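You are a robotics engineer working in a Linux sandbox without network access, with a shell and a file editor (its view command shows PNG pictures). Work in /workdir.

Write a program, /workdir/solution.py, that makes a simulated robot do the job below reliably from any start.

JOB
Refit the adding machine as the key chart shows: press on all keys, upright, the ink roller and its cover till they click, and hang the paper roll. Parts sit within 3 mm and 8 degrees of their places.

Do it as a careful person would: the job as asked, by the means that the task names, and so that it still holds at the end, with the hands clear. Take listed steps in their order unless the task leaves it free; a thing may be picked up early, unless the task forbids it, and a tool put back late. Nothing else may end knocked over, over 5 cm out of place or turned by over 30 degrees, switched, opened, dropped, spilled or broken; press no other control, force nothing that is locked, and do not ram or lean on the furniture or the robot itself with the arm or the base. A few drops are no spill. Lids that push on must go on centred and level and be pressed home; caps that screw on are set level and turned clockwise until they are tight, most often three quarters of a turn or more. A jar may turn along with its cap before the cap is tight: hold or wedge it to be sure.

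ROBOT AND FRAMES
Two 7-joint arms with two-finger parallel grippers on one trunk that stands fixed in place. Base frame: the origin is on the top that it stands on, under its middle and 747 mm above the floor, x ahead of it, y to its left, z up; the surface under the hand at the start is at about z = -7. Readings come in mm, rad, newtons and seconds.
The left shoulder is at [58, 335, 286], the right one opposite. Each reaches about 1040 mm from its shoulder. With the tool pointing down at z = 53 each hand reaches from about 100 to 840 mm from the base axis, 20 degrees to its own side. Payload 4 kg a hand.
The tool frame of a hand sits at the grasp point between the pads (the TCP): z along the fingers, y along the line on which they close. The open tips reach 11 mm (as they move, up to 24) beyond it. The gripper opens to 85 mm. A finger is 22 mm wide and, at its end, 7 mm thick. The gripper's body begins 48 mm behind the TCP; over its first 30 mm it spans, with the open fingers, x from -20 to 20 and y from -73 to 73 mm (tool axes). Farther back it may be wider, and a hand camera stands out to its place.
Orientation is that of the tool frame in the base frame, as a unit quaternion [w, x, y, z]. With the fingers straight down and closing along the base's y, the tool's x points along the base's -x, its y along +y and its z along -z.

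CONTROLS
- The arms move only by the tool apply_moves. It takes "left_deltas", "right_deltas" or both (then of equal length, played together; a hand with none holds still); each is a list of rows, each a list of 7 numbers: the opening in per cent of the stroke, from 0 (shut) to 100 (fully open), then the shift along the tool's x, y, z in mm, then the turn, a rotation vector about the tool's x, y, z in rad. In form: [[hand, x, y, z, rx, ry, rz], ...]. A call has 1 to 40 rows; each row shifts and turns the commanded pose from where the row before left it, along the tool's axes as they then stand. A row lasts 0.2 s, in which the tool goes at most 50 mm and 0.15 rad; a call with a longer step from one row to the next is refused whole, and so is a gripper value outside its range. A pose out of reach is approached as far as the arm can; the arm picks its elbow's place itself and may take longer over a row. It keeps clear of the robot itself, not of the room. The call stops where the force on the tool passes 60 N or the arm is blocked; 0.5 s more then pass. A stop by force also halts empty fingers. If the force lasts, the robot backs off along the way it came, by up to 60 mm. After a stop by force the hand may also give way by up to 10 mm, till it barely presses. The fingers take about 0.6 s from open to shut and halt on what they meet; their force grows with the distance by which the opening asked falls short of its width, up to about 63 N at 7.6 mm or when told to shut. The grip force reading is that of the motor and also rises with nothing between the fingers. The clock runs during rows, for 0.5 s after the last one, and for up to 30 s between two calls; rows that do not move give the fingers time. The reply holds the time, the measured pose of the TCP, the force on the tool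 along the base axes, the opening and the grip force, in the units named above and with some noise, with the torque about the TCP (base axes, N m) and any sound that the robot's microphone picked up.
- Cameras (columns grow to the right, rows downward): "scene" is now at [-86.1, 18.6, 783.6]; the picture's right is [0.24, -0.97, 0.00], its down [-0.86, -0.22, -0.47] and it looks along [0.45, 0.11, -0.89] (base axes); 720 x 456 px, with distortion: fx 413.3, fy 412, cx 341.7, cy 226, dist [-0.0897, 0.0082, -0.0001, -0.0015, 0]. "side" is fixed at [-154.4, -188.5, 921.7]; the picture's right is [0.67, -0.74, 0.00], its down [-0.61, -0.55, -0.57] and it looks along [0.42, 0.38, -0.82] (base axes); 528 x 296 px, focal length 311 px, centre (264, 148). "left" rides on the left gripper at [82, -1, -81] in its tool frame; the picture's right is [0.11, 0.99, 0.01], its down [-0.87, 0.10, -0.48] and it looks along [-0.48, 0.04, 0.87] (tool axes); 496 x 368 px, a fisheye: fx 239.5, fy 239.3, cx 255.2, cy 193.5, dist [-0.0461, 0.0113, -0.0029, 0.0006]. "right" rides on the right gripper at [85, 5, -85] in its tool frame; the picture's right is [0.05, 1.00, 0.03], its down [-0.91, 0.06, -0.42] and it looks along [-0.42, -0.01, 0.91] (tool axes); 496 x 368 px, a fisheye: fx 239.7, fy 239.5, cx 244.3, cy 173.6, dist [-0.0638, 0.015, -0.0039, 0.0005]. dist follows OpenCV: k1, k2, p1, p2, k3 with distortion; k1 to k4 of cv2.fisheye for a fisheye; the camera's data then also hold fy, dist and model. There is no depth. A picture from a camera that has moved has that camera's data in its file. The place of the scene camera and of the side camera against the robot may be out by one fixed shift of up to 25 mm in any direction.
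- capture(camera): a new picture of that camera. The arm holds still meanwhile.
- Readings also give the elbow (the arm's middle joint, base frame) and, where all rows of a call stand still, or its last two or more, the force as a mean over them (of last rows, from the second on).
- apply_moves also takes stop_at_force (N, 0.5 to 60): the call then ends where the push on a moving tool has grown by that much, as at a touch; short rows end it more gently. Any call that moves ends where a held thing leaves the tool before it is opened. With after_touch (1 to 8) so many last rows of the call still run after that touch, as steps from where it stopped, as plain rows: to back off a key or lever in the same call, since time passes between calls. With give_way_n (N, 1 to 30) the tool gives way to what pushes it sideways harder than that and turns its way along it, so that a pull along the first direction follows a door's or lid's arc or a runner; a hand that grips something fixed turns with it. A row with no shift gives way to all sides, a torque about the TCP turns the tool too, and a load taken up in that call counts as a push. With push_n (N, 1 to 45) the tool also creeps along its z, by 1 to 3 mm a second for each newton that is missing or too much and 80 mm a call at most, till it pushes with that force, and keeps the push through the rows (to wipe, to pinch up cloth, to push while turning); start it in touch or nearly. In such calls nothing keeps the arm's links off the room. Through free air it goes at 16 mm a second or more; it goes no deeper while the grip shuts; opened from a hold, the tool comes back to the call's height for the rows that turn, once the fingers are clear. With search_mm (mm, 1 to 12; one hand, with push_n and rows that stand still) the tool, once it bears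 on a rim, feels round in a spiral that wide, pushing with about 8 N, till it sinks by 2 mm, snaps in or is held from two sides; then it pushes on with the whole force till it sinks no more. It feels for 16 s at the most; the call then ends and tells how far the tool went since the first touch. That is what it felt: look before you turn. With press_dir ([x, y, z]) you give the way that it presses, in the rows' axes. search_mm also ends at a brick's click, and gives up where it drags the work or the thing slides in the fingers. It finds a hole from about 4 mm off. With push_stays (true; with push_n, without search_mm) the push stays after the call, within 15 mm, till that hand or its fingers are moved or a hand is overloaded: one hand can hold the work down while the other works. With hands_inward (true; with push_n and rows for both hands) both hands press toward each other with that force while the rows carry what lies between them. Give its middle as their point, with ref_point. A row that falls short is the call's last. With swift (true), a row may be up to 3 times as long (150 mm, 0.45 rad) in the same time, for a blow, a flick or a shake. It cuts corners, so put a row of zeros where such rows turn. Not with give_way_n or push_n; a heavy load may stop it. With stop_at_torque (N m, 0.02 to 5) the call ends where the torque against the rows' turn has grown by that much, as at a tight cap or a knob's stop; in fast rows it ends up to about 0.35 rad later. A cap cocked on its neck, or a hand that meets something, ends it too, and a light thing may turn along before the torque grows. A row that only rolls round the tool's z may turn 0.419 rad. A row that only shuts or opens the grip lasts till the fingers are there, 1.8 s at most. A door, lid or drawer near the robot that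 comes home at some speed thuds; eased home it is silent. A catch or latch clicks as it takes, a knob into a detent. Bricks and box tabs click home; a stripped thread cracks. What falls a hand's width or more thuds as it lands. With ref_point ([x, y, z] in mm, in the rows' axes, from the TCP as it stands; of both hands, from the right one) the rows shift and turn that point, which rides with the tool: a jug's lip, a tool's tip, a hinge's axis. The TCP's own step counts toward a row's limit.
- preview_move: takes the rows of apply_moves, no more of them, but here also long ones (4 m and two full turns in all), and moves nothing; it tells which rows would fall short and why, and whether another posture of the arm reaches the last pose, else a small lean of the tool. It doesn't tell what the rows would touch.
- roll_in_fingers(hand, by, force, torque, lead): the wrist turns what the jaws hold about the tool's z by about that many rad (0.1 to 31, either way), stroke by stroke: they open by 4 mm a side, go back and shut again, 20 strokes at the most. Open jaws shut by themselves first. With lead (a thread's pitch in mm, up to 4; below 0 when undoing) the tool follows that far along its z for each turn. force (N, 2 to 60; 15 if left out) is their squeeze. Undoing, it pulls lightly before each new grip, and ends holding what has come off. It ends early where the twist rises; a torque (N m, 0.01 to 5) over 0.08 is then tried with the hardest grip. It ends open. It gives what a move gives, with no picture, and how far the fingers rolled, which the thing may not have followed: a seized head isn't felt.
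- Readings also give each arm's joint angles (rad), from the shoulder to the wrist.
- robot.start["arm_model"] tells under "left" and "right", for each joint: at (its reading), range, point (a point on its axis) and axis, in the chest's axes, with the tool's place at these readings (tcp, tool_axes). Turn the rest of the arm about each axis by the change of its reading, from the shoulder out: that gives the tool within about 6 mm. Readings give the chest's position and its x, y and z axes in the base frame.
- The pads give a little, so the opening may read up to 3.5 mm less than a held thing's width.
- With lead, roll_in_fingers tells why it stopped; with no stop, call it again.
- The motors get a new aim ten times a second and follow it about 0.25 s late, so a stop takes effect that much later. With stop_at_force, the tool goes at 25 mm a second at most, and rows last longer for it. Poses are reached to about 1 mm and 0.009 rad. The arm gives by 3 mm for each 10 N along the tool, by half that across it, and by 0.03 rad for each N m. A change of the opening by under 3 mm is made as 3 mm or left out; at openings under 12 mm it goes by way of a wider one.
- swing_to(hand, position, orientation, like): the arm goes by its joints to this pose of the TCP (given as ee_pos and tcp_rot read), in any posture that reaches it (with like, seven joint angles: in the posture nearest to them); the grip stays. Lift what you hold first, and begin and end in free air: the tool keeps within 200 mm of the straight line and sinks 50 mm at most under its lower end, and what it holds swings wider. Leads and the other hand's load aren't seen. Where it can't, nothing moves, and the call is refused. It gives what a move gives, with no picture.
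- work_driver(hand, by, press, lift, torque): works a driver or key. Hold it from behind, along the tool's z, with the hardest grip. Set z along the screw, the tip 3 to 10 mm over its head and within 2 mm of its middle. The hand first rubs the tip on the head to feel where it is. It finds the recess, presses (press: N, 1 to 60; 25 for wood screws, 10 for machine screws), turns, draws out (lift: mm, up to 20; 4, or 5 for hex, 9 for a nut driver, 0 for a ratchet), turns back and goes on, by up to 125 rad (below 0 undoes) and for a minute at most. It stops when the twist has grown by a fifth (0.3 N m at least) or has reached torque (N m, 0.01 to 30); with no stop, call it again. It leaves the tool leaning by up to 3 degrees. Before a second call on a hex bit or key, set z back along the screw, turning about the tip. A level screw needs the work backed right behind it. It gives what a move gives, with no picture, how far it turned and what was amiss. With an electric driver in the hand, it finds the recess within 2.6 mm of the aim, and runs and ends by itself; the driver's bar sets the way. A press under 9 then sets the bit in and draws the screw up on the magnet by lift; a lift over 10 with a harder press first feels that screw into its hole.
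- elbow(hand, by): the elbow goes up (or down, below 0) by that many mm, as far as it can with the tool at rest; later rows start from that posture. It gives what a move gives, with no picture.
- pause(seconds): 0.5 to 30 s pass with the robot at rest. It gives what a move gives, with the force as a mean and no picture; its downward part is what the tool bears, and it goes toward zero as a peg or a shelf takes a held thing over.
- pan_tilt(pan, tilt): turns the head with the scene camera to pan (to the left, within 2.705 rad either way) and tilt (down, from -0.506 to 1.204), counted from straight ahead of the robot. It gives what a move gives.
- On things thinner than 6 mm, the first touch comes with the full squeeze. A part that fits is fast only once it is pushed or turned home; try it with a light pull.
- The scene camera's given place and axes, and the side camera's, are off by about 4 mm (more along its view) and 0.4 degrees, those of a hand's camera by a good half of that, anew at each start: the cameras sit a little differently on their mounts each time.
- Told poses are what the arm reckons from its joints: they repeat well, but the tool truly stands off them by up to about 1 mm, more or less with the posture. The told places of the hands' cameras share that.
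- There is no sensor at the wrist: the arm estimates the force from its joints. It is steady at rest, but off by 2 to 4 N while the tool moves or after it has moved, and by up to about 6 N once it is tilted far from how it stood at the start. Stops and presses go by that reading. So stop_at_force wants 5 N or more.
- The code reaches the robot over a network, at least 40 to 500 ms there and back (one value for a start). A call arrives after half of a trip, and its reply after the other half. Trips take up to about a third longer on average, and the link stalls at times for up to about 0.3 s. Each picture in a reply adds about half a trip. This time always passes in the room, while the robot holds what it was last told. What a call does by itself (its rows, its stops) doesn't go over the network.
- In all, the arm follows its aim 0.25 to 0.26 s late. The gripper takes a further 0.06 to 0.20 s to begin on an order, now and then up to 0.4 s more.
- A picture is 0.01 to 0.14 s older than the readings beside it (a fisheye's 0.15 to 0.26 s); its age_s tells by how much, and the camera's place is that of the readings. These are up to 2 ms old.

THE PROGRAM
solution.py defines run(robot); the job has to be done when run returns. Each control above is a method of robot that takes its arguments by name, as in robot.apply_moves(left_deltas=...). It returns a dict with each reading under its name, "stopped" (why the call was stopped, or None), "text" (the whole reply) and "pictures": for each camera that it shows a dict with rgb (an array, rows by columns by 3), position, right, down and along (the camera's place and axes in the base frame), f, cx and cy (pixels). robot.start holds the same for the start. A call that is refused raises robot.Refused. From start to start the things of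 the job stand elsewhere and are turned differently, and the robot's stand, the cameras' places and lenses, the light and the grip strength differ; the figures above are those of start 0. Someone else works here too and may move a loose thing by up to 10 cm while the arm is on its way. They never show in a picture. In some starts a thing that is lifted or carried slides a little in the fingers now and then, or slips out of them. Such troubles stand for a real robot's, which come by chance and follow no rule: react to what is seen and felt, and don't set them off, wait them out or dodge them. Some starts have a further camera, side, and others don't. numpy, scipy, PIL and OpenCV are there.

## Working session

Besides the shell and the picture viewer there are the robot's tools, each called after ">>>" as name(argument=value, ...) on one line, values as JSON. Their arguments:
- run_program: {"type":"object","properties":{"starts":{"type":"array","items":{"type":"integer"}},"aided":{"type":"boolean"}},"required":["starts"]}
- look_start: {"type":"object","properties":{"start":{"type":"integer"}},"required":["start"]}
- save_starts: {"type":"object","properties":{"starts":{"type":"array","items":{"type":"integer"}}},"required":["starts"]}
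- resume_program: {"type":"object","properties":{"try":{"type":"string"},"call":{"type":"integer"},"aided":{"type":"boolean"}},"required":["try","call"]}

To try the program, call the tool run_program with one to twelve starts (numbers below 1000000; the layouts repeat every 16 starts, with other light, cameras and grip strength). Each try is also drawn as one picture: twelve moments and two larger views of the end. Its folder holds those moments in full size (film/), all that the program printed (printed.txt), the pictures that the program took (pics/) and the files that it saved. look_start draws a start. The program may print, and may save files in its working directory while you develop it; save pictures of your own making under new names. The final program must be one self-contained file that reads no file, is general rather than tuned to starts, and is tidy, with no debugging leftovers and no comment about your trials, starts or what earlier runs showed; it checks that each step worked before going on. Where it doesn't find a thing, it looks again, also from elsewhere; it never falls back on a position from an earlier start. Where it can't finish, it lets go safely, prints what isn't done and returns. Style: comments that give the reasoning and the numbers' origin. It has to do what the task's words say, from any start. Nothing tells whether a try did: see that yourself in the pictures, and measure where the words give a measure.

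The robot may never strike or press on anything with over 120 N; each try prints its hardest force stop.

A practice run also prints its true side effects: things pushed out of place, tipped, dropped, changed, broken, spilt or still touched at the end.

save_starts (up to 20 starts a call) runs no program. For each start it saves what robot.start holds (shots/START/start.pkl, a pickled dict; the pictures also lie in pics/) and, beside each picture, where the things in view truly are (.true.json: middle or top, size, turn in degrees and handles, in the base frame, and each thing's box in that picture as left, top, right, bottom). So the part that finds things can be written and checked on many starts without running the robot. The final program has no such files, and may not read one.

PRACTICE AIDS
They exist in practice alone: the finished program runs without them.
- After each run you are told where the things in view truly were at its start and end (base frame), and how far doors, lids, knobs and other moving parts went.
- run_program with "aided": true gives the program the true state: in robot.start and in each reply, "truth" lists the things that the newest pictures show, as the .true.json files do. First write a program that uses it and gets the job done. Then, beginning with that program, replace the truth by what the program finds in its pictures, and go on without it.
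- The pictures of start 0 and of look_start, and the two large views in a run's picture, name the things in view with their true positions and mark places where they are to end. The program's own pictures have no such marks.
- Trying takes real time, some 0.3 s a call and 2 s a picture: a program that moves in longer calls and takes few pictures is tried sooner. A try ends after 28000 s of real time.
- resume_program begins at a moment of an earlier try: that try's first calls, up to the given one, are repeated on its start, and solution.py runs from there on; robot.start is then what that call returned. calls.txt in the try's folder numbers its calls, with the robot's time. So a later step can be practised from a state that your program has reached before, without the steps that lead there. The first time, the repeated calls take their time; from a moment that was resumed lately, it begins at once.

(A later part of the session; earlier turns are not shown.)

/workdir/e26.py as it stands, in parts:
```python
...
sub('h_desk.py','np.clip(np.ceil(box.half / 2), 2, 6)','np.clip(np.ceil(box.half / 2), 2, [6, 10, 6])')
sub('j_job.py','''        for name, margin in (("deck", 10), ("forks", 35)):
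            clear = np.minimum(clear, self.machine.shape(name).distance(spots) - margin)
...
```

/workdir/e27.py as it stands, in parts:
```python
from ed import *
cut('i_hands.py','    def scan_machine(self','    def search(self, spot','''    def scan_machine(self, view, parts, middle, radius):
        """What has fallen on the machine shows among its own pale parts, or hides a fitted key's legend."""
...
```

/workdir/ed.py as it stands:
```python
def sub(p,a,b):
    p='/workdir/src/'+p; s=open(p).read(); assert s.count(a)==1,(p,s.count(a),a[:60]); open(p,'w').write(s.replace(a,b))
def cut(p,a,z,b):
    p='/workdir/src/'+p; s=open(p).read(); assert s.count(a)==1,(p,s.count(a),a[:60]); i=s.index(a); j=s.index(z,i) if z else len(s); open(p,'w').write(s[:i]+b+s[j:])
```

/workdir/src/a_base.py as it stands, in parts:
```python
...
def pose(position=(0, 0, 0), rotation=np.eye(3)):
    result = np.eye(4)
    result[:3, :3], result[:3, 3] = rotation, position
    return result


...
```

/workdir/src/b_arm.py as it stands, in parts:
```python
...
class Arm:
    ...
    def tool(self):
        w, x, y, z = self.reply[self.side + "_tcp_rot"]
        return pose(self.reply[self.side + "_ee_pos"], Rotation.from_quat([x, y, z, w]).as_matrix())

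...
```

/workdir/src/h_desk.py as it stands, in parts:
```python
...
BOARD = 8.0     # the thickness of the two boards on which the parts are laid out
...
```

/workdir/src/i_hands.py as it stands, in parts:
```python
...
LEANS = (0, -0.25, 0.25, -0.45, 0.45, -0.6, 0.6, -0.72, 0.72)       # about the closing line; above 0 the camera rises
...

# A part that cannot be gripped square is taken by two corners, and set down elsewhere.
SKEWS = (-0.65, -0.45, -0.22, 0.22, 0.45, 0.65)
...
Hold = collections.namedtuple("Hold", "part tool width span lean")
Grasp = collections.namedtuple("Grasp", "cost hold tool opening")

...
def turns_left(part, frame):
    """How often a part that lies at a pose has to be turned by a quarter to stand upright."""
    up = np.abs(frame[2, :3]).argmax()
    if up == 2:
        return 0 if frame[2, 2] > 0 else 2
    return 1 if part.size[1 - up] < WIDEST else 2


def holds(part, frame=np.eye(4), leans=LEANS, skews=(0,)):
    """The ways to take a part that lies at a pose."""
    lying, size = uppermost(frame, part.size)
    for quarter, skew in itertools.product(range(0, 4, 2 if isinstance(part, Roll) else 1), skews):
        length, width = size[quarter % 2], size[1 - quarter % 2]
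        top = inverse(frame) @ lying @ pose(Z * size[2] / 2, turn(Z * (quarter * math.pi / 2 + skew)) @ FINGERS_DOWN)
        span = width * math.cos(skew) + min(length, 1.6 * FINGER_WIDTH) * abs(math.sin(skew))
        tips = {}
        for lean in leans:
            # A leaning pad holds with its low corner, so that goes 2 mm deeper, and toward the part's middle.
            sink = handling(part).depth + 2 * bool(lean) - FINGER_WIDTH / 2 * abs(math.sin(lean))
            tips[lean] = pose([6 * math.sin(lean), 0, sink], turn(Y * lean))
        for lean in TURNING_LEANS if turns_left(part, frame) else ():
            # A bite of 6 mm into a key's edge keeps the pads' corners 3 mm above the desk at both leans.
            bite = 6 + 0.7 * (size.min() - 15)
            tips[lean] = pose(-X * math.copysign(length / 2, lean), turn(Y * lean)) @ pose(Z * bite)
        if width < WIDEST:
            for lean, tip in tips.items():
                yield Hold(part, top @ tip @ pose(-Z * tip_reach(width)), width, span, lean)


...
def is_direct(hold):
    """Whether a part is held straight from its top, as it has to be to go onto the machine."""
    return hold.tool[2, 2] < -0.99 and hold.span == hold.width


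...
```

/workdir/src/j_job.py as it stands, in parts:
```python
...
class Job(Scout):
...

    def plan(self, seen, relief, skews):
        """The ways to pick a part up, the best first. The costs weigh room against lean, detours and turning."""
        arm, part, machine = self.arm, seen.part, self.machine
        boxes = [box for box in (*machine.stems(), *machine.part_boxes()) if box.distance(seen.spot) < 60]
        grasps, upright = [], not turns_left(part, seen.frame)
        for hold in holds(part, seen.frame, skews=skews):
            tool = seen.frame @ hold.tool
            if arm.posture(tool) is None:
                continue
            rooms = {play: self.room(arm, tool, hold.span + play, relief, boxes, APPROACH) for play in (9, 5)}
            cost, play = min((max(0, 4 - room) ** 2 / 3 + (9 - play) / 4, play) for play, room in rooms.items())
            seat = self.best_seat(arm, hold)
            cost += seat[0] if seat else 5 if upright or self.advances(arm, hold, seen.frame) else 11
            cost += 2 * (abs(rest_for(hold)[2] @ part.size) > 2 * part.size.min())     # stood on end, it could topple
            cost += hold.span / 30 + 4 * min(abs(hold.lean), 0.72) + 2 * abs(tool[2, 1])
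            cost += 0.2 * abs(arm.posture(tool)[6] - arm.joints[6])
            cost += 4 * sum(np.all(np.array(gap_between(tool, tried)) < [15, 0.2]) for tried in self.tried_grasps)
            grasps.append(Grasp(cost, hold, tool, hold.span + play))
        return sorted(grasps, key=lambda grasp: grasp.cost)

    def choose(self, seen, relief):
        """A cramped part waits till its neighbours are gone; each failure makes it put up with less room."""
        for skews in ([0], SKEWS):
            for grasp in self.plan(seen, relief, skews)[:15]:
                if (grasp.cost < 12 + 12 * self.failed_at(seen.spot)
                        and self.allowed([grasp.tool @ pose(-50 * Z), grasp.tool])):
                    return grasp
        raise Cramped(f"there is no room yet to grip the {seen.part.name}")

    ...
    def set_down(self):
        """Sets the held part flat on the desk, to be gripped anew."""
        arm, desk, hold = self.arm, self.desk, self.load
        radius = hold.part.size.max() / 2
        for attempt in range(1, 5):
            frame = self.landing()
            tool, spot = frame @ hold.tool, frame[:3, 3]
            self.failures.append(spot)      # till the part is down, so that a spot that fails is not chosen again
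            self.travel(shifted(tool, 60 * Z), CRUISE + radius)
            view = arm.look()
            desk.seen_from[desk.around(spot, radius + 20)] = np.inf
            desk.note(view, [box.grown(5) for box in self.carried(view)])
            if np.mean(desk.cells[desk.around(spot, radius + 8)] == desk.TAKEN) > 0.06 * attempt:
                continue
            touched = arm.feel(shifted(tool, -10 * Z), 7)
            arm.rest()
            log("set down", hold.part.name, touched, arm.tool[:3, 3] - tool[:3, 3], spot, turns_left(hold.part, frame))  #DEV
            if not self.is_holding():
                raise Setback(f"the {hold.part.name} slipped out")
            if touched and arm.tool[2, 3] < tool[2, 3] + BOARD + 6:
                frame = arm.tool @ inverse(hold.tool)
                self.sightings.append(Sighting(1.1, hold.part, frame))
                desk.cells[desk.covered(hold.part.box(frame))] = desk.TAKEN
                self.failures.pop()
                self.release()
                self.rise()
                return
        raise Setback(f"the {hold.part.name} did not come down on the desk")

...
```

View /workdir/v/m.png

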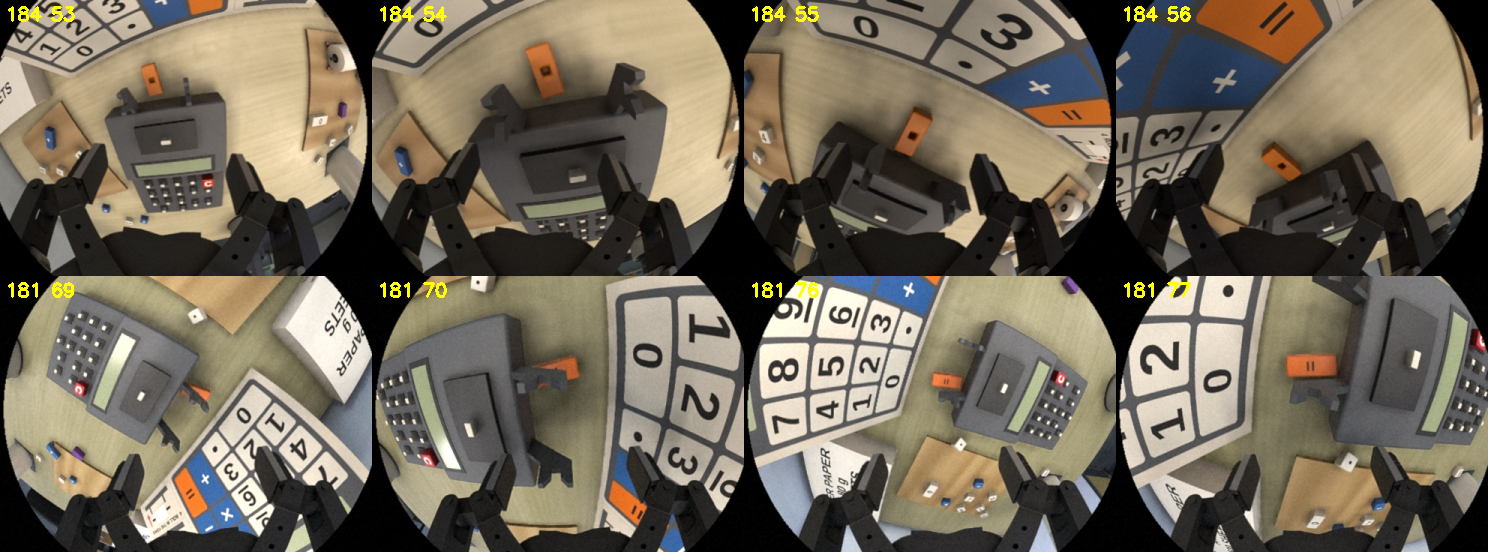

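```bash
cd /workdir && cat t65.py t48.py; cat > e28.py <<'EOF'
from ed import *
cut('i_hands.py','# A part that cannot be gripped square is','Grasp = collections','''# A part that cannot be gripped square at its middle is taken by two corners or by one end, and set down elsewhere.
ODD_GRIPS = [(skew, 0) for skew in (-0.65, -0.45, -0.22, 0.22, 0.45, 0.65)] + [(0, -0.33), (0, 0.33)]

# tool: its pose in the part's frame. width: of the part. span: what the jaws have to clear, more if they are askew.
Hold = collections.namedtuple("Hold", "part tool width span lean is_odd")
''')
sub('i_hands.py','leans=LEANS, skews=(0,)):\n    """The ways to take a part that lies at a pose."""','leans=LEANS, grips=((0, 0),)):\n    """The ways to take a part that lies at a pose. A grip is a skew, and a shift as a share of the part\'s length."""')
sub('i_hands.py','for quarter, skew in itertools.product(range(0, 4, 2 if isinstance(part, Roll) else 1), skews):','for quarter, (skew, shift) in itertools.product(range(0, 4, 2 if isinstance(part, Roll) else 1), grips):')
sub('i_hands.py','pose([6 * math.sin(lean), 0, sink]','pose([6 * math.sin(lean) + shift * length, 0, sink]')
sub('i_hands.py','TURNING_LEANS if turns_left(part, frame) else ()','TURNING_LEANS if turns_left(part, frame) and not shift else ()')
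sub('i_hands.py','width, span, lean)\n','width, span, lean, bool(skew or shift))\n')
sub('i_hands.py','and hold.span == hold.width','and not hold.is_odd')
sub('j_job.py','def plan(self, seen, relief, skews)','def plan(self, seen, relief, grips)')
sub('j_job.py','skews=skews','grips=grips')
sub('j_job.py','''        for skews in ([0], SKEWS):
            for grasp in self.plan(seen, relief, skews)[:15]:''','''        for grips in ([(0, 0)], ODD_GRIPS):
            for grasp in self.plan(seen, relief, grips)[:15]:''')
sub('j_job.py','''            if touched and arm.tool[2, 3] < tool[2, 3] + BOARD + 6:
''','''            # An early touch at one spot after another means that the part hangs lower than it should.
            if touched and arm.tool[2, 3] < tool[2, 3] + BOARD + 6 * attempt ** 2:
''')
EOF
python e28.py; grep -n "SKEWS\|skews" src/*.py x_*.py; ./build.sh dev x_corner.py
```

```text
from t48 import *
for a in sys.argv[1:]:
    run,n=a.split(':'); n=int(n); job,seen,vs=prep(run,n); print(run,place(inverse(job.machine.frame),seen.spot),(inverse(job.machine.frame)@seen.frame)[:3,0])
    rel=job.desk.relief(job.desk.covered(seen.part.box(seen.frame).grown(2.5),vs[0].eye))
    for sk in ([0],SKEWS):
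      for g in job.plan(seen,rel,sk)[:3]:
        pts,keep=hand_points(round(g.opening)); P=place(g.tool,pts)
        print('%.1f'%g.cost,'%.2f'%g.hold.lean,'%.1f'%g.opening,[round(float((b.distance(P)-keep).min())) for b in job.desk.solids()[:7]],'%.1f'%job.desk.room(g.tool,g.opening,rel))
from dev import *
from t45 import setarm
from t44 import group
LAY={n:STEMS[k] for k,n in enumerate('7 8 9 divide clear 4 5 6 times minus 1 2 3 plus equals 0 point'.split())}
def prep(run,n):
    job,V=replay(run,n); v=V[n]; setarm(job,v); job.layout=LAY; vs,l=group(V,n); job.desk.note(vs[0])
    return job,Sighting(1,job.parts[v.pname],v.pframe),vs
if __name__=='__main__':
  for run,n in (('013_start101',158),('013_start108',170)):
    job,seen,vs=prep(run,n)
    for sk in ([0],SKEWS):
        t=time.time(); G=job.plan(seen,vs[0].eye,sk); print(len(G),time.time()-t)
        for g in G[:3]: print('%.1f'%g.cost,g.hold.lean,'%.1f'%g.opening,g.tool[:3,2],job.arm.posture(g.tool))
    job.load=(job.choose(seen,vs[0].eye) if n==170 else G[0]).hold; t=time.time(); f=job.landing(); print(f[:3,3],f[2,2],job.arm.posture(f@job.load.tool),time.time()-t)
  job,seen,vs=prep('013_start102',173); g=Gauge(vs); o=g.outline(Sighting(0,seen.part,pose([360,-337,13])),[seen.part]); print(g.confirmed(o).spot)
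2527 solution.py
```

```bash
cd /workdir && sed -i 's/,vs\[0\].eye))/,[vs[0].eye]))/; s/(\[0\],SKEWS)/([(0,0)],ODD_GRIPS)/; s/%g.opening,\[/%g.opening,g.hold.tool[:2,3].round(),[/' t65.py && python t65.py 022_start183:85 022_start184:58 022_start181:77 2>&1 | tail -30
```

```text
Traceback (most recent call last):
  File "/workdir/t65.py", line 3, in <module>
    run,n=a.split(':'); n=int(n); job,seen,vs=prep(run,n); print(run,place(inverse(job.machine.frame),seen.spot),(inverse(job.machine.frame)@seen.frame)[:3,0])
                                              ~~~~^^^^^^^
  File "/workdir/t48.py", line 6, in prep
    job,V=replay(run,n); v=V[n]; setarm(job,v); job.layout=LAY; vs,l=group(V,n); job.desk.note(vs[0])
                                                                     ~~~~~^^^^^
  File "/workdir/t44.py", line 6, in group
    last=V[n]; return [V[k] for k in range(n-last.count+1,n+1)],last
                                             ^^^^^^^^^^
AttributeError: 'View' object has no attribute 'count'
```

```bash
cd /workdir && python t65.py 022_start183:86 022_start184:59 022_start181:78 2>&1 | tail -30
```

```text
022_start183 [ 31.15 110.53  65.97] [-0.99  0.09  0.05]
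18.8 0.00 54.7 [0. 0.] [36, 19, 17, 49, -3, 94, 255] -2.9
19.4 0.00 54.7 [0. 0.] [36, 19, 17, 49, -3, 94, 255] -2.9
23.5 0.25 54.7 [-4.  0.] [34, 17, 15, 52, -3, 97, 249] -2.6
6.9 0.00 58.7 [-29.  -0.] [35, 18, 19, 67, 14, 97, 247] 14.1
6.9 0.00 58.7 [29.  0.] [39, 22, 19, 25, 12, 92, 267] 11.7
7.2 0.00 69.8 [0. 0.] [42, 24, 21, 27, 8, 95, 256] 7.5
022_start184 [-11.91 175.33   5.99] [ 0.99  0.12 -0.  ]
57.6 0.45 29.1 [ 0. -8.] [25, 18, 43, -7, -4, 19, 316] -7.4
68.5 -0.25 55.4 [ 4. -0.] [-2, -9, -5, 5, -9, 24, 294] -8.8
68.7 -0.25 51.4 [-4.  0.] [-1, -9, -5, -8, 26, 19, 306] -8.7
22.5 0.45 29.1 [  0. -23.] [40, 33, 58, -1, 7, 5, 331] -1.1
54.2 0.60 46.3 [-6. -8.] [8, 2, 20, -7, 25, -2, 335] -6.8
55.7 0.00 51.4 [ 7. -0.] [1, -7, -4, -6, 3, 24, 298] -7.2
022_start181 [-27.16 163.74   6.48] [ 0.98  0.19 -0.  ]
35.7 0.45 28.3 [0. 8.] [17, 11, 37, -5, -3, 6, 306] -5.1
50.8 0.25 28.3 [0. 4.] [17, 10, 29, -6, -7, 25, 281] -7.5
53.5 0.00 24.3 [-0.  0.] [17, 1, 20, -8, -8, 40, 252] -8.4
20.5 0.45 41.7 [-3.  7.] [5, -1, 24, -2, 20, 0, 302] -2.1
22.3 0.45 35.5 [-2.  8.] [11, 5, 31, -3, 10, 3, 304] -2.5
28.2 0.25 28.3 [ 0. 19.] [32, 23, 44, -4, 0, 13, 296] -4.0
```

```bash
cd /workdir; cat src/c_edges.py src/d_machine.py
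```

```text
# ----------------------------------------------------------------------------
# Edges: known shapes are laid over a picture and drawn to the edges found there
# ----------------------------------------------------------------------------
FINGER_WIDTH, FINGER_THICKNESS = 22.0, 6.6
BRIGHTER, DARKER = np.ones(3) / 3, -np.ones(3) / 3   # how a shape differs from its surroundings


def tip_reach(gap):
    """How far the fingertips end beyond the TCP. They swing on 57 mm links: 10.5 mm open, 23.7 at a key's width."""
    return math.sqrt(57.15 ** 2 - (gap / 2 - 5.7) ** 2) - 33.3


class Box:
    """A box round the origin of its frame, with edges rounded by a radius."""

    def __init__(self, frame, size, radius=0.0):
        self.frame, self.half, self.radius = frame, np.asarray(size, float) / 2, radius

    def grown(self, margin):
        return Box(self.frame, 2 * (self.half + margin))

    def corners(self):
        return place(self.frame, self.half * list(itertools.product((-1, 1), repeat=3)))

    def distance(self, points):
        """Signed distance of points from the surface, below 0 inside."""
        excess = np.abs(place(inverse(self.frame), points)) - self.half + self.radius
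        return norm(np.maximum(excess, 0)) + np.minimum(excess.max(-1), 0) - self.radius

    def hides(self, eye, points):
        """Whether the box lies between the eye and each point."""
        back = inverse(self.frame)
        start = place(back, eye)
        way = place(back, points) - start + 1e-9
        low, high = (-self.half - start) / way, (self.half - start) / way
        enter, leave = np.minimum(low, high).max(-1), np.maximum(low, high).min(-1)
        return (enter < leave) & (enter < 1) & (leave > 0)

    def outline(self, eye, spacing, foot=True):
        """Points on the silhouette seen from the eye, and its outward normals there."""
        eye = place(inverse(self.frame), eye)
        core = self.half - self.radius
        points, normals = [np.zeros((0, 3))], [np.zeros((0, 3))]
        for along, (i, j) in enumerate([(1, 2), (0, 2), (0, 1)]):
            for a, b in itertools.product((-1, 1), repeat=2):
                # An edge is on the silhouette where just one of its two faces looks at the eye.
                if (a * eye[i] > self.half[i]) == (b * eye[j] > self.half[j]) or (j == 2 and b < 0 and not foot):
                    continue
                count = max(2, round(2 * core[along] / spacing))
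                edge = np.zeros((count, 3))
                edge[:, along] = core[along] * ((2 * np.arange(count) + 1) / count - 1) * 0.9
                edge[:, i], edge[:, j] = a * core[i], b * core[j]
                normal = unit(np.cross(np.eye(3)[along], edge[0] - eye))
                normal *= np.sign(a * normal[i] + b * normal[j])
                points.append(edge + self.radius * normal)
                normals.append(np.tile(normal, (count, 1)))
        return place(self.frame, np.vstack(points)), np.vstack(normals) @ self.frame[:3, :3].T

    def rim(self, eye, spacing):
        """Points round the top face, and the normals that lead away from it in the picture."""
        eye = place(inverse(self.frame), eye)
        # On a rounded edge the shade changes most half way round the rounding.
        half = self.half - self.radius * (1 - math.sqrt(0.5))
        points, normals = [], []
        for (along, across), sign in itertools.product([(0, 1), (1, 0)], (-1, 1)):
            count = max(2, round(2 * half[along] / spacing))
            edge = np.tile(half * [sign, sign, 1], (count, 1))
            edge[:, along] = (half[along] - 1.2) * ((2 * np.arange(count) + 1) / count - 1)
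            normal = unit(np.cross(np.eye(3)[along], edge[0] - eye))
            points.append(edge)
            normals.append(np.tile(normal * np.sign(sign * normal[across]), (count, 1)))
        return place(self.frame, np.vstack(points)), np.vstack(normals) @ self.frame[:3, :3].T


def spanning(frame, xs, ys, zs):
    """The box between two values along each axis of a frame."""
    ends = np.array([xs, ys, zs], float)
    return Box(frame @ pose(ends.mean(1)), np.ptp(ends, axis=1))


def hand_boxes(tool, gap):
    """Each finger's tip, pad, link and knuckle, and the gripper's body."""
    tip, boxes = tip_reach(gap), []
    for side in (-1, 1):
        pad = side * gap / 2
        boxes += [spanning(tool, (-11, 11), (pad, pad + side * FINGER_THICKNESS), (tip - 5, tip)),
                  spanning(tool, (-11, 11), (pad, pad + side * 13), (tip - 38, tip - 5)),
                  spanning(tool, (-19, 19), (pad, pad + side * 27), (tip - 54, tip - 38)),
                  spanning(tool, (-20, 20), (side * min(gap / 2, 25), side * (58 + gap / 5.6)), (-48, tip - 54))]
    return boxes + [spanning(tool, (-24, 24), (-73, 73), (-78, -48))]


def visible(view, points, blockers=()):
    """Which points are inside the picture and not hidden by the hand or the given boxes."""
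    pixels = view.project(points)
    rows, columns = view.rgb.shape[:2]
    seen = np.all((pixels > 3) & (pixels < [columns - 4, rows - 4]), -1)
    if view.fisheye:
        seen &= norm(pixels - view.centre) < 235    # the lens draws a circle of about 245 px
    if view.tool is not None:
        blockers = [*blockers, *(box.grown(1.0) for box in hand_boxes(view.tool, view.gap))]
    for box in blockers:
        seen &= ~box.hides(view.eye, points)
    return seen


class Edges:
    """Edges found in one view. Each is a plane through the camera on which a point of the model has to lie."""

    def __init__(self, view, frame, scale, shapes, reach):
        """shapes: (points, outward normals, colour weights, least contrast) in the base frame."""
        points, normals = np.vstack([s[0] for s in shapes]), np.vstack([s[1] for s in shapes])
        colours = np.vstack([np.broadcast_to(s[2], s[0].shape) for s in shapes])
        least = np.concatenate([np.full(len(s[0]), s[3]) for s in shapes])
        if not len(points):
            raise Setback("none of the edges sought is in view")
        step = 0.2
        offsets = np.arange(-reach - 3 * step, reach + 3.5 * step, step)
        along = np.cross(normals, unit(points - view.eye))
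        lines = points[:, None] + normals[:, None] * offsets[None, :, None]
        colour = np.mean([view.sample(lines + k * along[:, None]) for k in (-0.6, 0, 0.6)], 0)
        slope = -gaussian_filter1d(np.einsum("ijk,ik->ij", colour, colours), 1.5, order=1, axis=1, mode="nearest") / step
        peak = slope[:, 3:-3].argmax(1) + 3
        before, at, after = (slope[np.arange(len(peak)), peak + k] for k in (-1, 0, 1))
        found = (at > least) & (at >= before) & (at >= after)
        offset = offsets[peak] + step * (after - before) / (2 * np.maximum(2 * at - before - after, 1e-6))
        planes = unit(np.cross(points + normals * offset[:, None] - view.eye, along))
        # Edges that run along the model's x and those along its y are counted apart.
        runs = np.abs(along @ frame[:3, :2]).argmax(1)
        self.view, self.sought, self.runs = view, np.bincount(runs, minlength=2), runs[found]
        self.points = place(inverse(frame), points[found]) / scale
        self.planes = planes[found] @ view.camera[:3, :3]

    def misfit(self, frame, scale=1.0, camera=None):
        relative = inverse(self.view.camera if camera is None else camera) @ frame
        return np.sum(place(relative, self.points * scale) * self.planes, 1)

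    def support(self, frame, scale, tolerance=0.6):
        """The share of the edges sought that agree with a pose, for the direction in which fewer do."""
        agreeing = self.runs[np.abs(self.misfit(frame, scale)) < tolerance]
        return np.min(np.bincount(agreeing, minlength=2) / (self.sought + 4))


def nudged(frame, change):
    """A frame shifted by change[:3] and turned about its origin by change[3:], both in its parent's axes."""
    return pose(frame[:3, 3] + change[:3], turn(change[3:6]) @ frame[:3, :3])


def solve(misfit, spreads, tolerance):
    """The changes that make a misfit least. Each is expected within its spread; outliers count for little."""
    spreads = np.asarray(spreads, float)
    values = np.zeros(len(spreads))
    start = misfit(values)
    slopes = np.column_stack([(misfit(spreads * 1e-3 * e) - start) / 1e-3 for e in np.eye(len(spreads))])
    for index in range(12):
        errors = misfit(values * spreads)
        width = tolerance * max(1.0, 3.0 - 0.4 * index)
        weighted = slopes.T / (1 + (errors / width) ** 2) ** 2 / tolerance ** 2
        values -= np.linalg.solve(weighted @ slopes + np.eye(len(values)), weighted @ errors + values)
    return values * spreads


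# ----------------------------------------------------------------------------
# The adding machine
# ----------------------------------------------------------------------------
# Its shape at scale 1, triangulated with the hand cameras. The frame lies on the table under the
# middle stem of the top row, x to the user's right and y toward the display. The machine and all
# its parts share one scale, which is measured along with the pose.
PITCH = 25.0
STEM_TOP = 40.3
# Column and row of each stem; the long keys span two cells.
STEMS = [(c, r) for r in range(3) for c in range(5) if r < 2 or c < 3] + [(3, 2.5), (4, 2.5), (0.5, 3), (2, 3)]
# Boxes as: y of the middle, height of the top, size, rounding.
SHAPES = {
    "deck": (17.0, 29.0, (159.7, 223.7, 29.0), 3.0),
    "keys": (-37.5, 47.9, (119.0, 94.0, 15.0), 0.0),
    "hump": (77.5, 45.1, (159.7, 114.8, 45.1), 3.0),
    "display": (43.0, 47.3, (112.2, 22.3, 1.0), 0.0),
    "plinth": (96.0, 51.4, (78.0, 42.0, 6.3), 0.0),
    "peg": (96.0, 60.4, (12.1, 6.1, 9.0), 0.0),
}


class Machine:
    """Where the machine stands, how large it is, and which parts are on it."""
    MIDDLE, EXTENT = Z * STEM_TOP, 280     # of the area that a sketch of it covers

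    def __init__(self, frame=np.eye(4), scale=1.0):
        self.frame, self.scale = frame, scale
        self.fitted = {}        # part: its pose in the machine's frame

    def box(self, x, y, top, size, radius=0.0):
        middle = self.scale * np.array([x, y, top - size[2] / 2])
        return Box(self.frame @ pose(middle), self.scale * np.array(size), self.scale * radius)

    def shape(self, name):
        return self.box(0, *SHAPES[name])

    def forks(self):
        return [self.box(x, 156.0, 82.0, (7.0, 36.0, 37.0)) for x in (-33.0, 33.0)]

    def part_boxes(self):
        return [part.box(self.frame @ seat) for part, seat in self.fitted.items()]

    def stems(self):
        return [self.box((column - 2) * PITCH, -row * PITCH, STEM_TOP, (6.0, 6.0, 10.0)) for column, row in STEMS]

    def shades(self):
        """The boxes that make up the machine, from the bottom up, with the grey levels that they show."""
        body = [(self.shape(name), level) for name, level in
                (("deck", 65), ("hump", 65), ("display", 130), ("plinth", 45), ("peg", 150))]
        plates = [(self.box((c - 2) * PITCH, -r * PITCH, 31.0, (13.0, 13.0, 2.0)), 40) for c, r in STEMS]
        stems = [(self.box((c - 2) * PITCH, -r * PITCH, STEM_TOP, (6.0, 6.0, 2.0)), 170) for c, r in STEMS]
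        return body + plates + stems + [(box, 150) for box in self.part_boxes()]

    def edges(self, view, reach, blockers=()):
        """The machine's edges in a view: the pale stems, peg and display, and the dark body against the table."""
        deck, hump = self.shape("deck"), self.shape("hump")
        pale = [stem.rim(view.eye, 3) for stem in self.stems()]
        pale += [self.shape("display").rim(view.eye, 6), self.shape("peg").rim(view.eye, 3)]
        points, normals = (np.vstack(both) for both in zip(*pale))
        blockers = [*blockers, *(box.grown(1) for box in self.part_boxes())]
        seen = visible(view, points, [hump, *blockers])
        shapes = [(points[seen], normals[seen], BRIGHTER, 12)]
        for body in (deck, hump):
            points, normals = body.outline(view.eye, 6, foot=False)
            seen = visible(view, points + 2 * normals, [deck, hump, *blockers])
            seen &= visible(view, points - 2 * normals, blockers)
            shapes.append((points[seen], normals[seen], DARKER, 10))
        return Edges(view, self.frame, self.scale, shapes, reach)

    def tints(self, views):
        """The hues that a camera gives to the white stems, and the warmth above theirs from which a thing is wood."""
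        stems = np.array([stem.frame[:3, 3] + Z * stem.half[2] for stem in self.stems()])
        desk = place(self.frame, self.scale * np.array([[x, y, 0] for x in (-105, 105) for y in range(-120, 130, 5)]))
        body = [self.shape("deck"), self.shape("hump")]
        white, wood = (np.vstack([hues(view.sample(points[None])[0])[visible(view, points, body)] for view in views])
                       for points in (stems, desk))
        white = np.median(white, 0)
        return white, np.clip((np.percentile(wood[:, 0], 30) - white[0]) / 2, 0.05, 0.12)

    def track(self, view, blockers=(), reaches=(2.5, 1.5, 1.0), rescale=0.0, rise=0.5):
        """Draws the pose to one view. Returns the share of the edges that then agree."""
        for reach in reaches:
            edges = self.edges(view, reach, blockers)
            change = solve(lambda c: edges.misfit(nudged(self.frame, c), self.scale + c[6]),
                           [5, 5, rise, 0, 0, 0.1, rescale], reach / 3)
            self.frame, self.scale = nudged(self.frame, change), self.scale + change[6]
        return edges.support(self.frame, self.scale)

    def seek(self, view, span, play, scales, blockers=()):
        """The machine as a view shows it, within a span and an angle of its present pose."""
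        angles = heading(self.frame[:3, 0]) + np.arange(-play, play + 1e-3, 2.5 * DEG)
        return spot(self, view, self.frame[:3, 3], span, angles, scales, 2.0, blockers)[1]


def brightness(rgb):
    return np.log(np.maximum(rgb.max(-1), 0) + 20).astype(np.float32)


def band(image, fine, coarse):
    return cv2.GaussianBlur(image, (0, 0), fine) - cv2.GaussianBlur(image, (0, 0), coarse)


def sketch(boxes, eye, centre, size, step):
    """Boxes in flat grey levels, as the eye sees them on a level plane round a centre."""
    canvas = np.full((3 * size, 3 * size), 130, np.float32)
    for box, level in boxes:
        corners = box.corners()
        flat = eye + (corners - eye) * ((centre[2] - eye[2]) / (corners[:, 2:] - eye[2])) - centre
        pixels = flat[:, :2] * [3 / step, -3 / step] + (3 * size - 1) / 2
        cv2.fillConvexPoly(canvas, cv2.convexHull(np.round(pixels).astype(np.int32)), level)
    return cv2.resize(canvas, (size, size), interpolation=cv2.INTER_AREA)[..., None]


def spot(model, view, around, span, headings, scales, step, blockers=()):
    """Slides sketches of the machine or the chart over a view. Returns the best correlation and a copy so posed."""
    size, side = int(model.EXTENT / step), int((model.EXTENT + 2 * span) / step)
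    centre = around + model.MIDDLE
    grid = plane_grid(pose(centre), side, side, step)
    picture = band(brightness(view.sample(grid)), 0.7, 5)
    picture *= cv2.erode(visible(view, grid, blockers).astype(np.uint8), np.ones((5, 5), np.uint8))
    best = (-1.0, None)
    for angle, scale in itertools.product(headings, scales):
        thing = copy.copy(model)
        thing.frame, thing.scale = pose(around, turn(Z * angle)), scale
        drawn = band(brightness(sketch(thing.shades(), view.eye, centre, size, step)), 0.9, 5)
        _, score, _, (column, row) = cv2.minMaxLoc(cv2.matchTemplate(picture, drawn, cv2.TM_CCOEFF_NORMED))
        if score > best[0]:
            middle = (side - size) / 2
            thing.frame = shifted(thing.frame, step * np.array([column - middle, middle - row, 0]))
            best = (score, thing)
    return best


def finger_edges(view, reach):
    """The silhouettes of the open fingertips, whose places in the tool frame are known."""
    tip, shapes = tip_reach(STROKE), []
    for side in (-1, 1):
        pad = Box(view.tool @ pose([0, side * (STROKE + FINGER_THICKNESS) / 2, tip - 10]),
                  (FINGER_WIDTH, FINGER_THICKNESS, 20))
        points, normals = pad.outline(view.eye, 1.2)
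        _, y, z = place(inverse(view.tool), points).T
        # A finger's back thickens 5 mm above its tip, and the pad goes on above the part modelled.
        free = np.where(np.abs(y) > STROKE / 2 + 0.1, z > tip - 6, z > tip - 19.5)
        shapes.append((points[free], normals[free], DARKER, 15))
    return Edges(view, view.tool, 1.0, shapes, reach)


def calibrate(machine, machine_views, finger_views):
    """Fits the machine and one hand camera's mount together. Returns the mount.

    The fingers fix where the camera sits; the machine, seen from several sides, fixes how it is turned.
    """
    mount = inverse(finger_views[0].tool) @ finger_views[0].camera
    # Until height and scale are known, each view needs a fit of its own to find the right edges.
    on_machine = []
    for view in machine_views:
        alone = machine.seek(view, 45, 5 * DEG, (0.9, 0.95, 1.0, 1.05, 1.1))
        if alone.track(view, reaches=(3, 3, 2, 1), rescale=0.1, rise=0) > 0.45:
            on_machine.append(alone.edges(view, 1.0))
            machine.frame, machine.scale = alone.frame, alone.scale
    if len(on_machine) < 3:
        raise Setback("the machine was not seen clearly from three places")
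    for reach in (4.5, 3.0, 1.5, 1.0):
        on_fingers = [finger_edges(view, reach) for view in finger_views]

        def misfit(change):
            new_mount, frame = nudged(mount, change[7:13]), nudged(machine.frame, change)
            errors = [e.misfit(np.eye(4), 1.0, new_mount) for e in on_fingers]
            for edges, sag in zip(on_machine, change[13:].reshape(-1, 3)):
                camera = shifted(edges.view.tool, sag) @ new_mount
                errors.append(edges.misfit(frame, machine.scale + change[6], camera))
            return np.concatenate(errors)

        # The true tool stands up to 1 mm off the told one, differently in each posture.
        spreads = [5, 5, 10, 0, 0, 0.1, 0.1] + [3] * 3 + [0.005] * 3 + [0.2] * 3 * len(on_machine)
        change = solve(misfit, spreads, reach / 3)
        mount = nudged(mount, change[7:13])
        machine.frame, machine.scale = nudged(machine.frame, change), machine.scale + change[6]
        for view in {*machine_views, *finger_views}:
            view.camera = view.tool @ mount
    calibrate.debug = np.array([e.support(machine.frame, machine.scale, 1.2) for e in on_machine] + [e.support(e.view.tool, 1) for e in on_fingers])  #DEV
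    if min(edges.support(machine.frame, machine.scale, 1.2) for edges in on_machine) < 0.4:
        raise Setback("the machine moved while it was being measured")
    return mount
```

```bash
cd /workdir && cat src/e_fit.py src/g_chart.py; sed -n 143,150p src/i_hands.py
```

```text
# ----------------------------------------------------------------------------
# Loose parts are measured by painting their faces over the pictures
# ----------------------------------------------------------------------------
CIRCLE = np.array([(math.cos(k * 15 * DEG), math.sin(k * 15 * DEG)) for k in range(24)])
CUBE_TURNS = Rotation.create_group("O").as_matrix().round()      # the 24 ways that a box can lie


def uppermost(frame, size):
    """A box's frame turned so that z stands on the face that looks up, and its size along those axes."""
    way = max(CUBE_TURNS, key=lambda way: frame[2, :3] @ way[:, 2] + 1e-3 * np.trace(way))
    return frame @ pose(rotation=way), np.abs(size @ way)


class Patch:
    """The pixels round a part, laid out in mm on the plane that faces the camera there."""

    def __init__(self, view, corners, margin, blockers=(), backdrop=(), fineness=50):
        """Blockers are boxes that may hide the part; backdrop holds groups of boxes that show behind it."""
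        self.eye, self.middle = view.eye, corners.mean(0)
        self.range = norm(self.middle - self.eye)
        self.axes = turn(swing_between(Z, unit(self.eye - self.middle)))
        radius = norm(self.flat(corners)).max() + margin
        self.pixel = self.range / view.focal[0]
        self.step = max(self.pixel, radius / fineness)
        side = 2 * int(radius / self.step) + 1
        grid = plane_grid(pose(self.middle, self.axes), side, side, self.step)
        self.picture = view.sample(grid)
        self.spots = self.flat(grid.reshape(-1, 3))
        near = (self.outside(corners) < margin).reshape(side, side)
        self.used = near & visible(view, grid, blockers)
        self.share = self.used.sum() / near.sum()
        self.spots, self.sights = self.flat(grid[self.used]), grid[self.used] - self.eye
        # The background may change smoothly on the way round the part.
        angles = np.arctan2(self.spots[:, 1], self.spots[:, 0])[:, None] * [1, 2, 3]
        self.waves = np.column_stack([np.cos(angles), np.sin(angles)])
        self.behind = [np.min([self.outside(box.corners()[some]) for box in group], 0)
                       for group in backdrop for some in (np.s_[:], np.s_[1::2])]       # whole boxes, and their tops
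        self.soften(0)

    def soften(self, blur):
        picture = cv2.GaussianBlur(self.picture, (0, 0), blur / self.step) if blur else self.picture
        self.colours = picture[self.used]
        self.blur = math.hypot(blur, 0.9 * self.pixel)     # the lenses blur by about 0.9 px
        self.background = np.column_stack([self.waves, *map(self.cover, self.behind)])

    def flat(self, points):
        local = (points - self.eye) @ self.axes
        return local[..., :2] * (-self.range / local[..., 2:])

    def outside(self, corners, radius=0.0):
        """How far each pixel lies outside the hull of some corners, or of balls round them."""
        flat = self.flat(corners)
        if radius:
            flat = (flat[:, None] + radius * CIRCLE[::2]).reshape(-1, 2)
        hull = flat[cv2.convexHull(flat.astype(np.float32), returnPoints=False)[:, 0]]
        normals = unit(np.roll(hull, -1, 0) - hull)[:, ::-1] * [1, -1]
        return (normals @ self.spots.T - np.sum(hull * normals, 1)[:, None]).max(0)

    def cover(self, distances):
        """The blurred share of each pixel that lies inside an outline."""
        return 0.5 - 0.5 * np.tanh(0.85 * distances / self.blur)

    def on_plane(self, frame):
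        """Where each pixel's line of sight meets a frame's x-y plane, in that frame."""
        eye, sights = place(inverse(frame), self.eye), self.sights @ frame[:3, :3]
        return eye[:2] - sights[:, :2] * eye[2] / np.minimum(sights[:, 2:], -1e-3)

    def layers(self, part, frame, swell):
        """The shares of background, contact shadow, silhouette and single faces in each pixel."""
        outside, faces = part.paint(self, frame, swell)
        around = 1 - self.cover(outside)
        shadow = around * np.exp(-np.maximum(outside, 0) / 2.5)
        return np.column_stack([around, shadow, around[:, None] * self.background, 1 - around, *faces])


def fit_part(part, patches, start, spreads, blurs, rounds=6):
    """Moves a part from a start pose till its painted faces explain the patches best.

    Each layer's colour is solved for anew, so light and colour cast do not matter. spreads tells how far the
    pose may shift and turn in its own axes. Returns the pose and what is left unexplained, as a log spread.
    """
    spreads = np.array([*spreads, 0.2])     # the last lets the outline swell, as bright things do in a picture
    values = np.zeros(7)
    free = np.flatnonzero(spreads)

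    def posed(at):
        change = at * spreads
        return start @ pose(change[:3], turn(change[3:6])), change[6]

    for blur in blurs:
        weights = [np.ones((len(patch.spots), 1)) for patch in patches]
        for patch in patches:
            patch.soften(blur)
        for _ in range(rounds):
            curvature, pull, unexplained = np.eye(len(free)), -values[free], 0.0
            for index, patch in enumerate(patches):
                layers, weight = patch.layers(part, *posed(values)), weights[index]
                explain = np.linalg.solve((layers * weight).T @ layers + 0.01 * np.eye(layers.shape[1]),
                                          (layers * weight).T)
                paints = explain @ patch.colours
                rest = patch.colours - layers @ paints
                # Whitening lets the colour ratios, which shade does not touch, count for more than brightness.
                noise = np.linalg.cholesky((rest * weight).T @ rest / weight.sum() + 0.5 * np.eye(3))
                whiten = np.linalg.inv(noise).T
                rest = rest @ whiten
                slopes = []
                for step in 1e-3 * np.eye(7)[free]:
                    slope = (patch.layers(part, *posed(values + step)) - layers) @ paints @ whiten / 1e-3
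                    slopes.append(((slope - layers @ (explain @ slope)) * np.sqrt(weight)).ravel())
                slopes = np.array(slopes)
                alike = 30 * (patch.blur / patch.step) ** 2     # so many neighbouring pixels share one error
                curvature += slopes @ slopes.T / alike
                pull += slopes @ (rest * np.sqrt(weight)).ravel() / alike
                weights[index] = 1 / (1 + np.sum(rest ** 2, 1, keepdims=True) / 8)
                unexplained += np.log(np.diag(noise)).mean() / len(patches)
            values[free] += np.linalg.solve(curvature, pull)
    return posed(values)[0], unexplained


class Block:
    """A key, the ink roller or the cover. Its frame lies in its middle, with the legend on top and the socket below."""

    def __init__(self, name, size, radius, socket=None, glyph=None):
        self.name, self.size, self.radius = name, np.asarray(size, float), radius
        self.socket, self.glyph = socket, glyph
        self.top = pose(Z * self.size[2] / 2)
        self.underside = pose(-Z * self.size[2] / 2, turn(X * math.pi))
        # One face's shade gives way to the next half way round the rounded edge between them.
        core, bevel = self.size / 2 - radius, radius * math.sqrt(0.5)
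        quarters = [(a, b, math.cos(t), math.sin(t)) for a in (-1, 1) for b in (-1, 1) for t in (0, 0.785, 1.57)]
        self.faces = [np.array([core * np.roll([1, a, b], axis) + bevel * np.roll([1, a * c, b * s], axis)
                                for a, b, c, s in quarters]) for axis in (2, 0)]

    def box(self, frame):
        return Box(frame, self.size, self.radius)

    def corners(self, frame):
        return self.box(frame).corners()

    def contour(self, frame, eye):
        """Points on the silhouette and round the uppermost face, with their normals."""
        lying, size = uppermost(frame, self.size)
        box, spacing = Box(lying, size, self.radius), size.min() / 8
        return [np.vstack(both) for both in zip(box.outline(eye, spacing), box.rim(eye, spacing))]

    def paint(self, patch, frame, swell):
        """How far each pixel lies outside the silhouette, and the shares of the faces and marks in it."""
        outside = patch.outside(Box(frame, self.size - 2 * self.radius).corners(), self.radius) - swell
        facing = np.copysign(1, place(inverse(frame), patch.eye))
        end, flank = (patch.cover(patch.outside(place(frame, face * facing)) - swell) for face in self.faces)
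        plane, mark = (self.top, self.glyph) if facing[2] > 0 else (self.underside, self.socket)
        spots = patch.on_plane(frame @ plane)
        ink = mark.ink(spots, patch.blur) if mark else 0 * end
        return outside, [end, end[:, None] * np.clip(spots / self.size[:2], -1, 1), flank * (1 - end), ink]


class Roll:
    """The paper roll. Its frame lies in its middle, with x along the axle."""
    name, glyph = "paper roll", None

    def __init__(self, scale):
        self.size = scale * np.array([57.1, 48.2, 48.2])
        self.axle = scale * np.array([84.8, 6.4])

    def box(self, frame):
        return Box(frame, self.size)

    @staticmethod
    def rings(frame, places, diameter):
        ring = CIRCLE @ np.array([Y, Z]) * diameter / 2
        return place(frame, np.vstack([ring + X * x for x in places]))

    def corners(self, frame):
        return np.vstack([self.rings(frame, (-size[0] / 2, size[0] / 2), size[1]) for size in (self.size, self.axle)])

    def contour(self, frame, eye):
        """Points on what shows of the paper's two rims, with their normals."""
        points = self.rings(frame, (-self.size[0] / 2, self.size[0] / 2), self.size[1])
        spokes = place(inverse(frame), points) * [0, 1, 1] @ frame[:3, :3].T
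        shown = np.sum(spokes * (eye - points), 1) > 0
        return points[shown], unit(np.cross(np.cross(spokes, frame[:3, 0]), points - eye))[shown]

    def paint(self, patch, frame, swell):
        def outside(places, diameter):
            return patch.outside(self.rings(frame, places, diameter)) - swell

        half, eye = self.size[0] / 2, place(inverse(frame), patch.eye)
        paper, faces = outside((-half, half), self.size[1]), []
        barrel = patch.cover(paper)
        for end in (-1, 1):
            axle = patch.cover(outside((end * half, end * self.axle[0] / 2), self.axle[1]))
            if end * eye[0] > half:
                disc = patch.cover(outside([end * half], self.size[1]))
                faces += [axle, axle * patch.cover(paper), disc * (1 - axle)]
                barrel = barrel * (1 - disc)
            else:
                faces += [axle * (1 - patch.cover(paper)), 0 * axle, 0 * axle]
        # The barrel darkens toward its sides.
        across = unit(np.cross(frame[:3, 0], patch.eye - frame[:3, 3]))
        aside = np.clip(patch.sights @ across / (self.size[1] / 2), -1, 1)
        return paper, faces + [barrel[:, None] * aside[:, None] ** [1, 2, 5, 6]]


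def contour_match(view, part, frame, others):
    """How well the picture's edges bear out each of some poses that lie near a part's expected one."""
    points, normals = part.contour(frame, view.eye)
    seen = visible(view, points + normals) & visible(view, points - normals)
    changes = np.array(others) @ inverse(frame)

    def colours(spots):
        return np.maximum(view.sample(np.array([place(change, spots) for change in changes])), 0) + 10

    inner, outer = (np.log(colours(points + aside * normals)) for aside in (-0.8, 0.8))
    steps = norm(outer - inner)[:, seen]
    scores = np.sum(steps / (steps + 0.3), 1) / max(seen.sum(), 8)      # a strong edge counts little more than a fair one
    if part.glyph and unit(view.eye - frame[:3, 3]) @ frame[:3, 2] > 0.4:
        spots = 0.9 * part.glyph.scale * plane_grid(np.eye(4), 16, 16, 1).reshape(-1, 3)
        ink = part.glyph.sign * part.glyph.ink(spots[:, :2], 0.7)
        scores += 0.3 * standardised(colours(place(frame @ part.top, spots)).mean(-1)) @ standardised(ink)
    return scores


def standardised(rows):
    return unit(rows - rows.mean(-1, keepdims=True))


# ----------------------------------------------------------------------------
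# The key chart
# ----------------------------------------------------------------------------
class Chart:
    """The chart on its easel. Its frame lies on the desk under the middle column of keys, y away from the reader.

    The numbers are read off a picture of it that was rectified to its plane.
    """
    MIDDLE, EXTENT = np.array([75, 0, 115]), 380
    LEAN, PITCH, ENLARGED = 60 * DEG, 48.4, 2.44

    def __init__(self, frame=np.eye(4), scale=1.0):
        self.frame, self.scale = frame, scale

    @classmethod
    def find(cls, view):
        """Seeks the chart along the back of the desk. Its look changes with its place, so it takes several sketches."""
        rough = [spot(cls(), view, np.array([540, y, 0]), 110, np.arange(-115, -64, 5) * DEG, (0.9, 0.98, 1.06), 7.0)[1]
                 for y in range(-150, 351, 100)]
        finds = [spot(chart, view, chart.frame[:3, 3], 40, heading(chart.frame[:3, 0]) + np.arange(-8, 9, 2) * DEG,
                      np.arange(0.85, 1.13, 0.03), 4.0) for chart in rough]
        chart = max(finds, key=lambda find: find[0])[1]
        chart.settle(view, 0.0)
        return chart

    def field(self, x, y, width, height, frame=None):
        sheet = (self.frame if frame is None else frame) @ pose(rotation=turn(X * self.LEAN))
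        return Box(sheet @ pose(self.scale * np.array([x, y, 0])), self.scale * np.array([width, height, 0.1]))

    def cell(self, cell, frame=None):
        width, height = (self.PITCH * (2 if index % 1 else 1) - 5 for index in cell)
        return self.field((cell[0] - 2) * self.PITCH, 187.5 - cell[1] * self.PITCH, width, height, frame)

    def shades(self, frame=None):
        """The sheet, the machine drawn on it, its display and its keys."""
        fields = [((83, 157, 440, 314), 190), ((1, 132.5, 252, 243), 85), ((1, 232, 195, 28), 170)]
        return ([(self.field(*field, frame), level) for field, level in fields]
                + [(self.cell(cell, frame), 170) for cell in STEMS])

    def paint(self, patch, frame, swell):
        outlines = [patch.outside(box.corners()) - swell for box, _ in self.shades(frame)[1:]]
        return outlines[0], [patch.cover(outline) for outline in outlines[1:]]

    def settle(self, view, level):
        """Fits the pose to a view, and takes the distance from the rule that the chart stands on the desk."""
        patch = Patch(view, self.shades()[1][0].corners(), 15)
        frame, _ = fit_part(self, [patch], self.frame, [15, 15, 30, 0.02, 0.01, 0.1], (8, 4))
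        stretch = (level - view.eye[2]) / (frame[2, 3] - view.eye[2])
        self.frame, self.scale = shifted(frame, (stretch - 1) * (frame[:3, 3] - view.eye)), self.scale * stretch

    def read(self, view):
        """Which key goes on which stem, and how well the legends matched."""
        keys = [part for part in catalogue(1.0).values() if part.glyph]
        scores = np.full((len(STEMS), len(keys)), -9.0)
        for row, cell in zip(scores, STEMS):
            span = tuple(2 if index % 1 else 1 for index in cell)
            fitting = [key for key in keys if CELLS_SPANNED.get(key.name, (1, 1)) == span]
            frame = self.cell(cell).frame @ np.diag([self.ENLARGED * self.scale] * 3 + [1])
            for score, index, _ in read_marks(view, frame, [key.glyph for key in fitting], 1.8, [0]):
                row[keys.index(fitting[index])] = score
        cells, chosen = linear_sum_assignment(-scores)
        return {keys[k].name: STEMS[c] for c, k in zip(cells, chosen)}, scores[cells, chosen].mean()
        """How far an arm stays from everything at a pose and on the way in; -99 if that is out of reach."""
        postures = [arm.posture(tool @ pose(-back * Z)) for back in approach]
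        if any(angles is None for angles in postures):
            return -99
        elbow = [wall.distance(arm.elbow_at(postures[0])) - ELBOW_RADIUS for wall in self.desk.walls]
        return min(elbow + [self.desk.room(tool @ pose(-back * Z), gap, relief, boxes) for back in approach])

    def is_cramped(self, tool):
```

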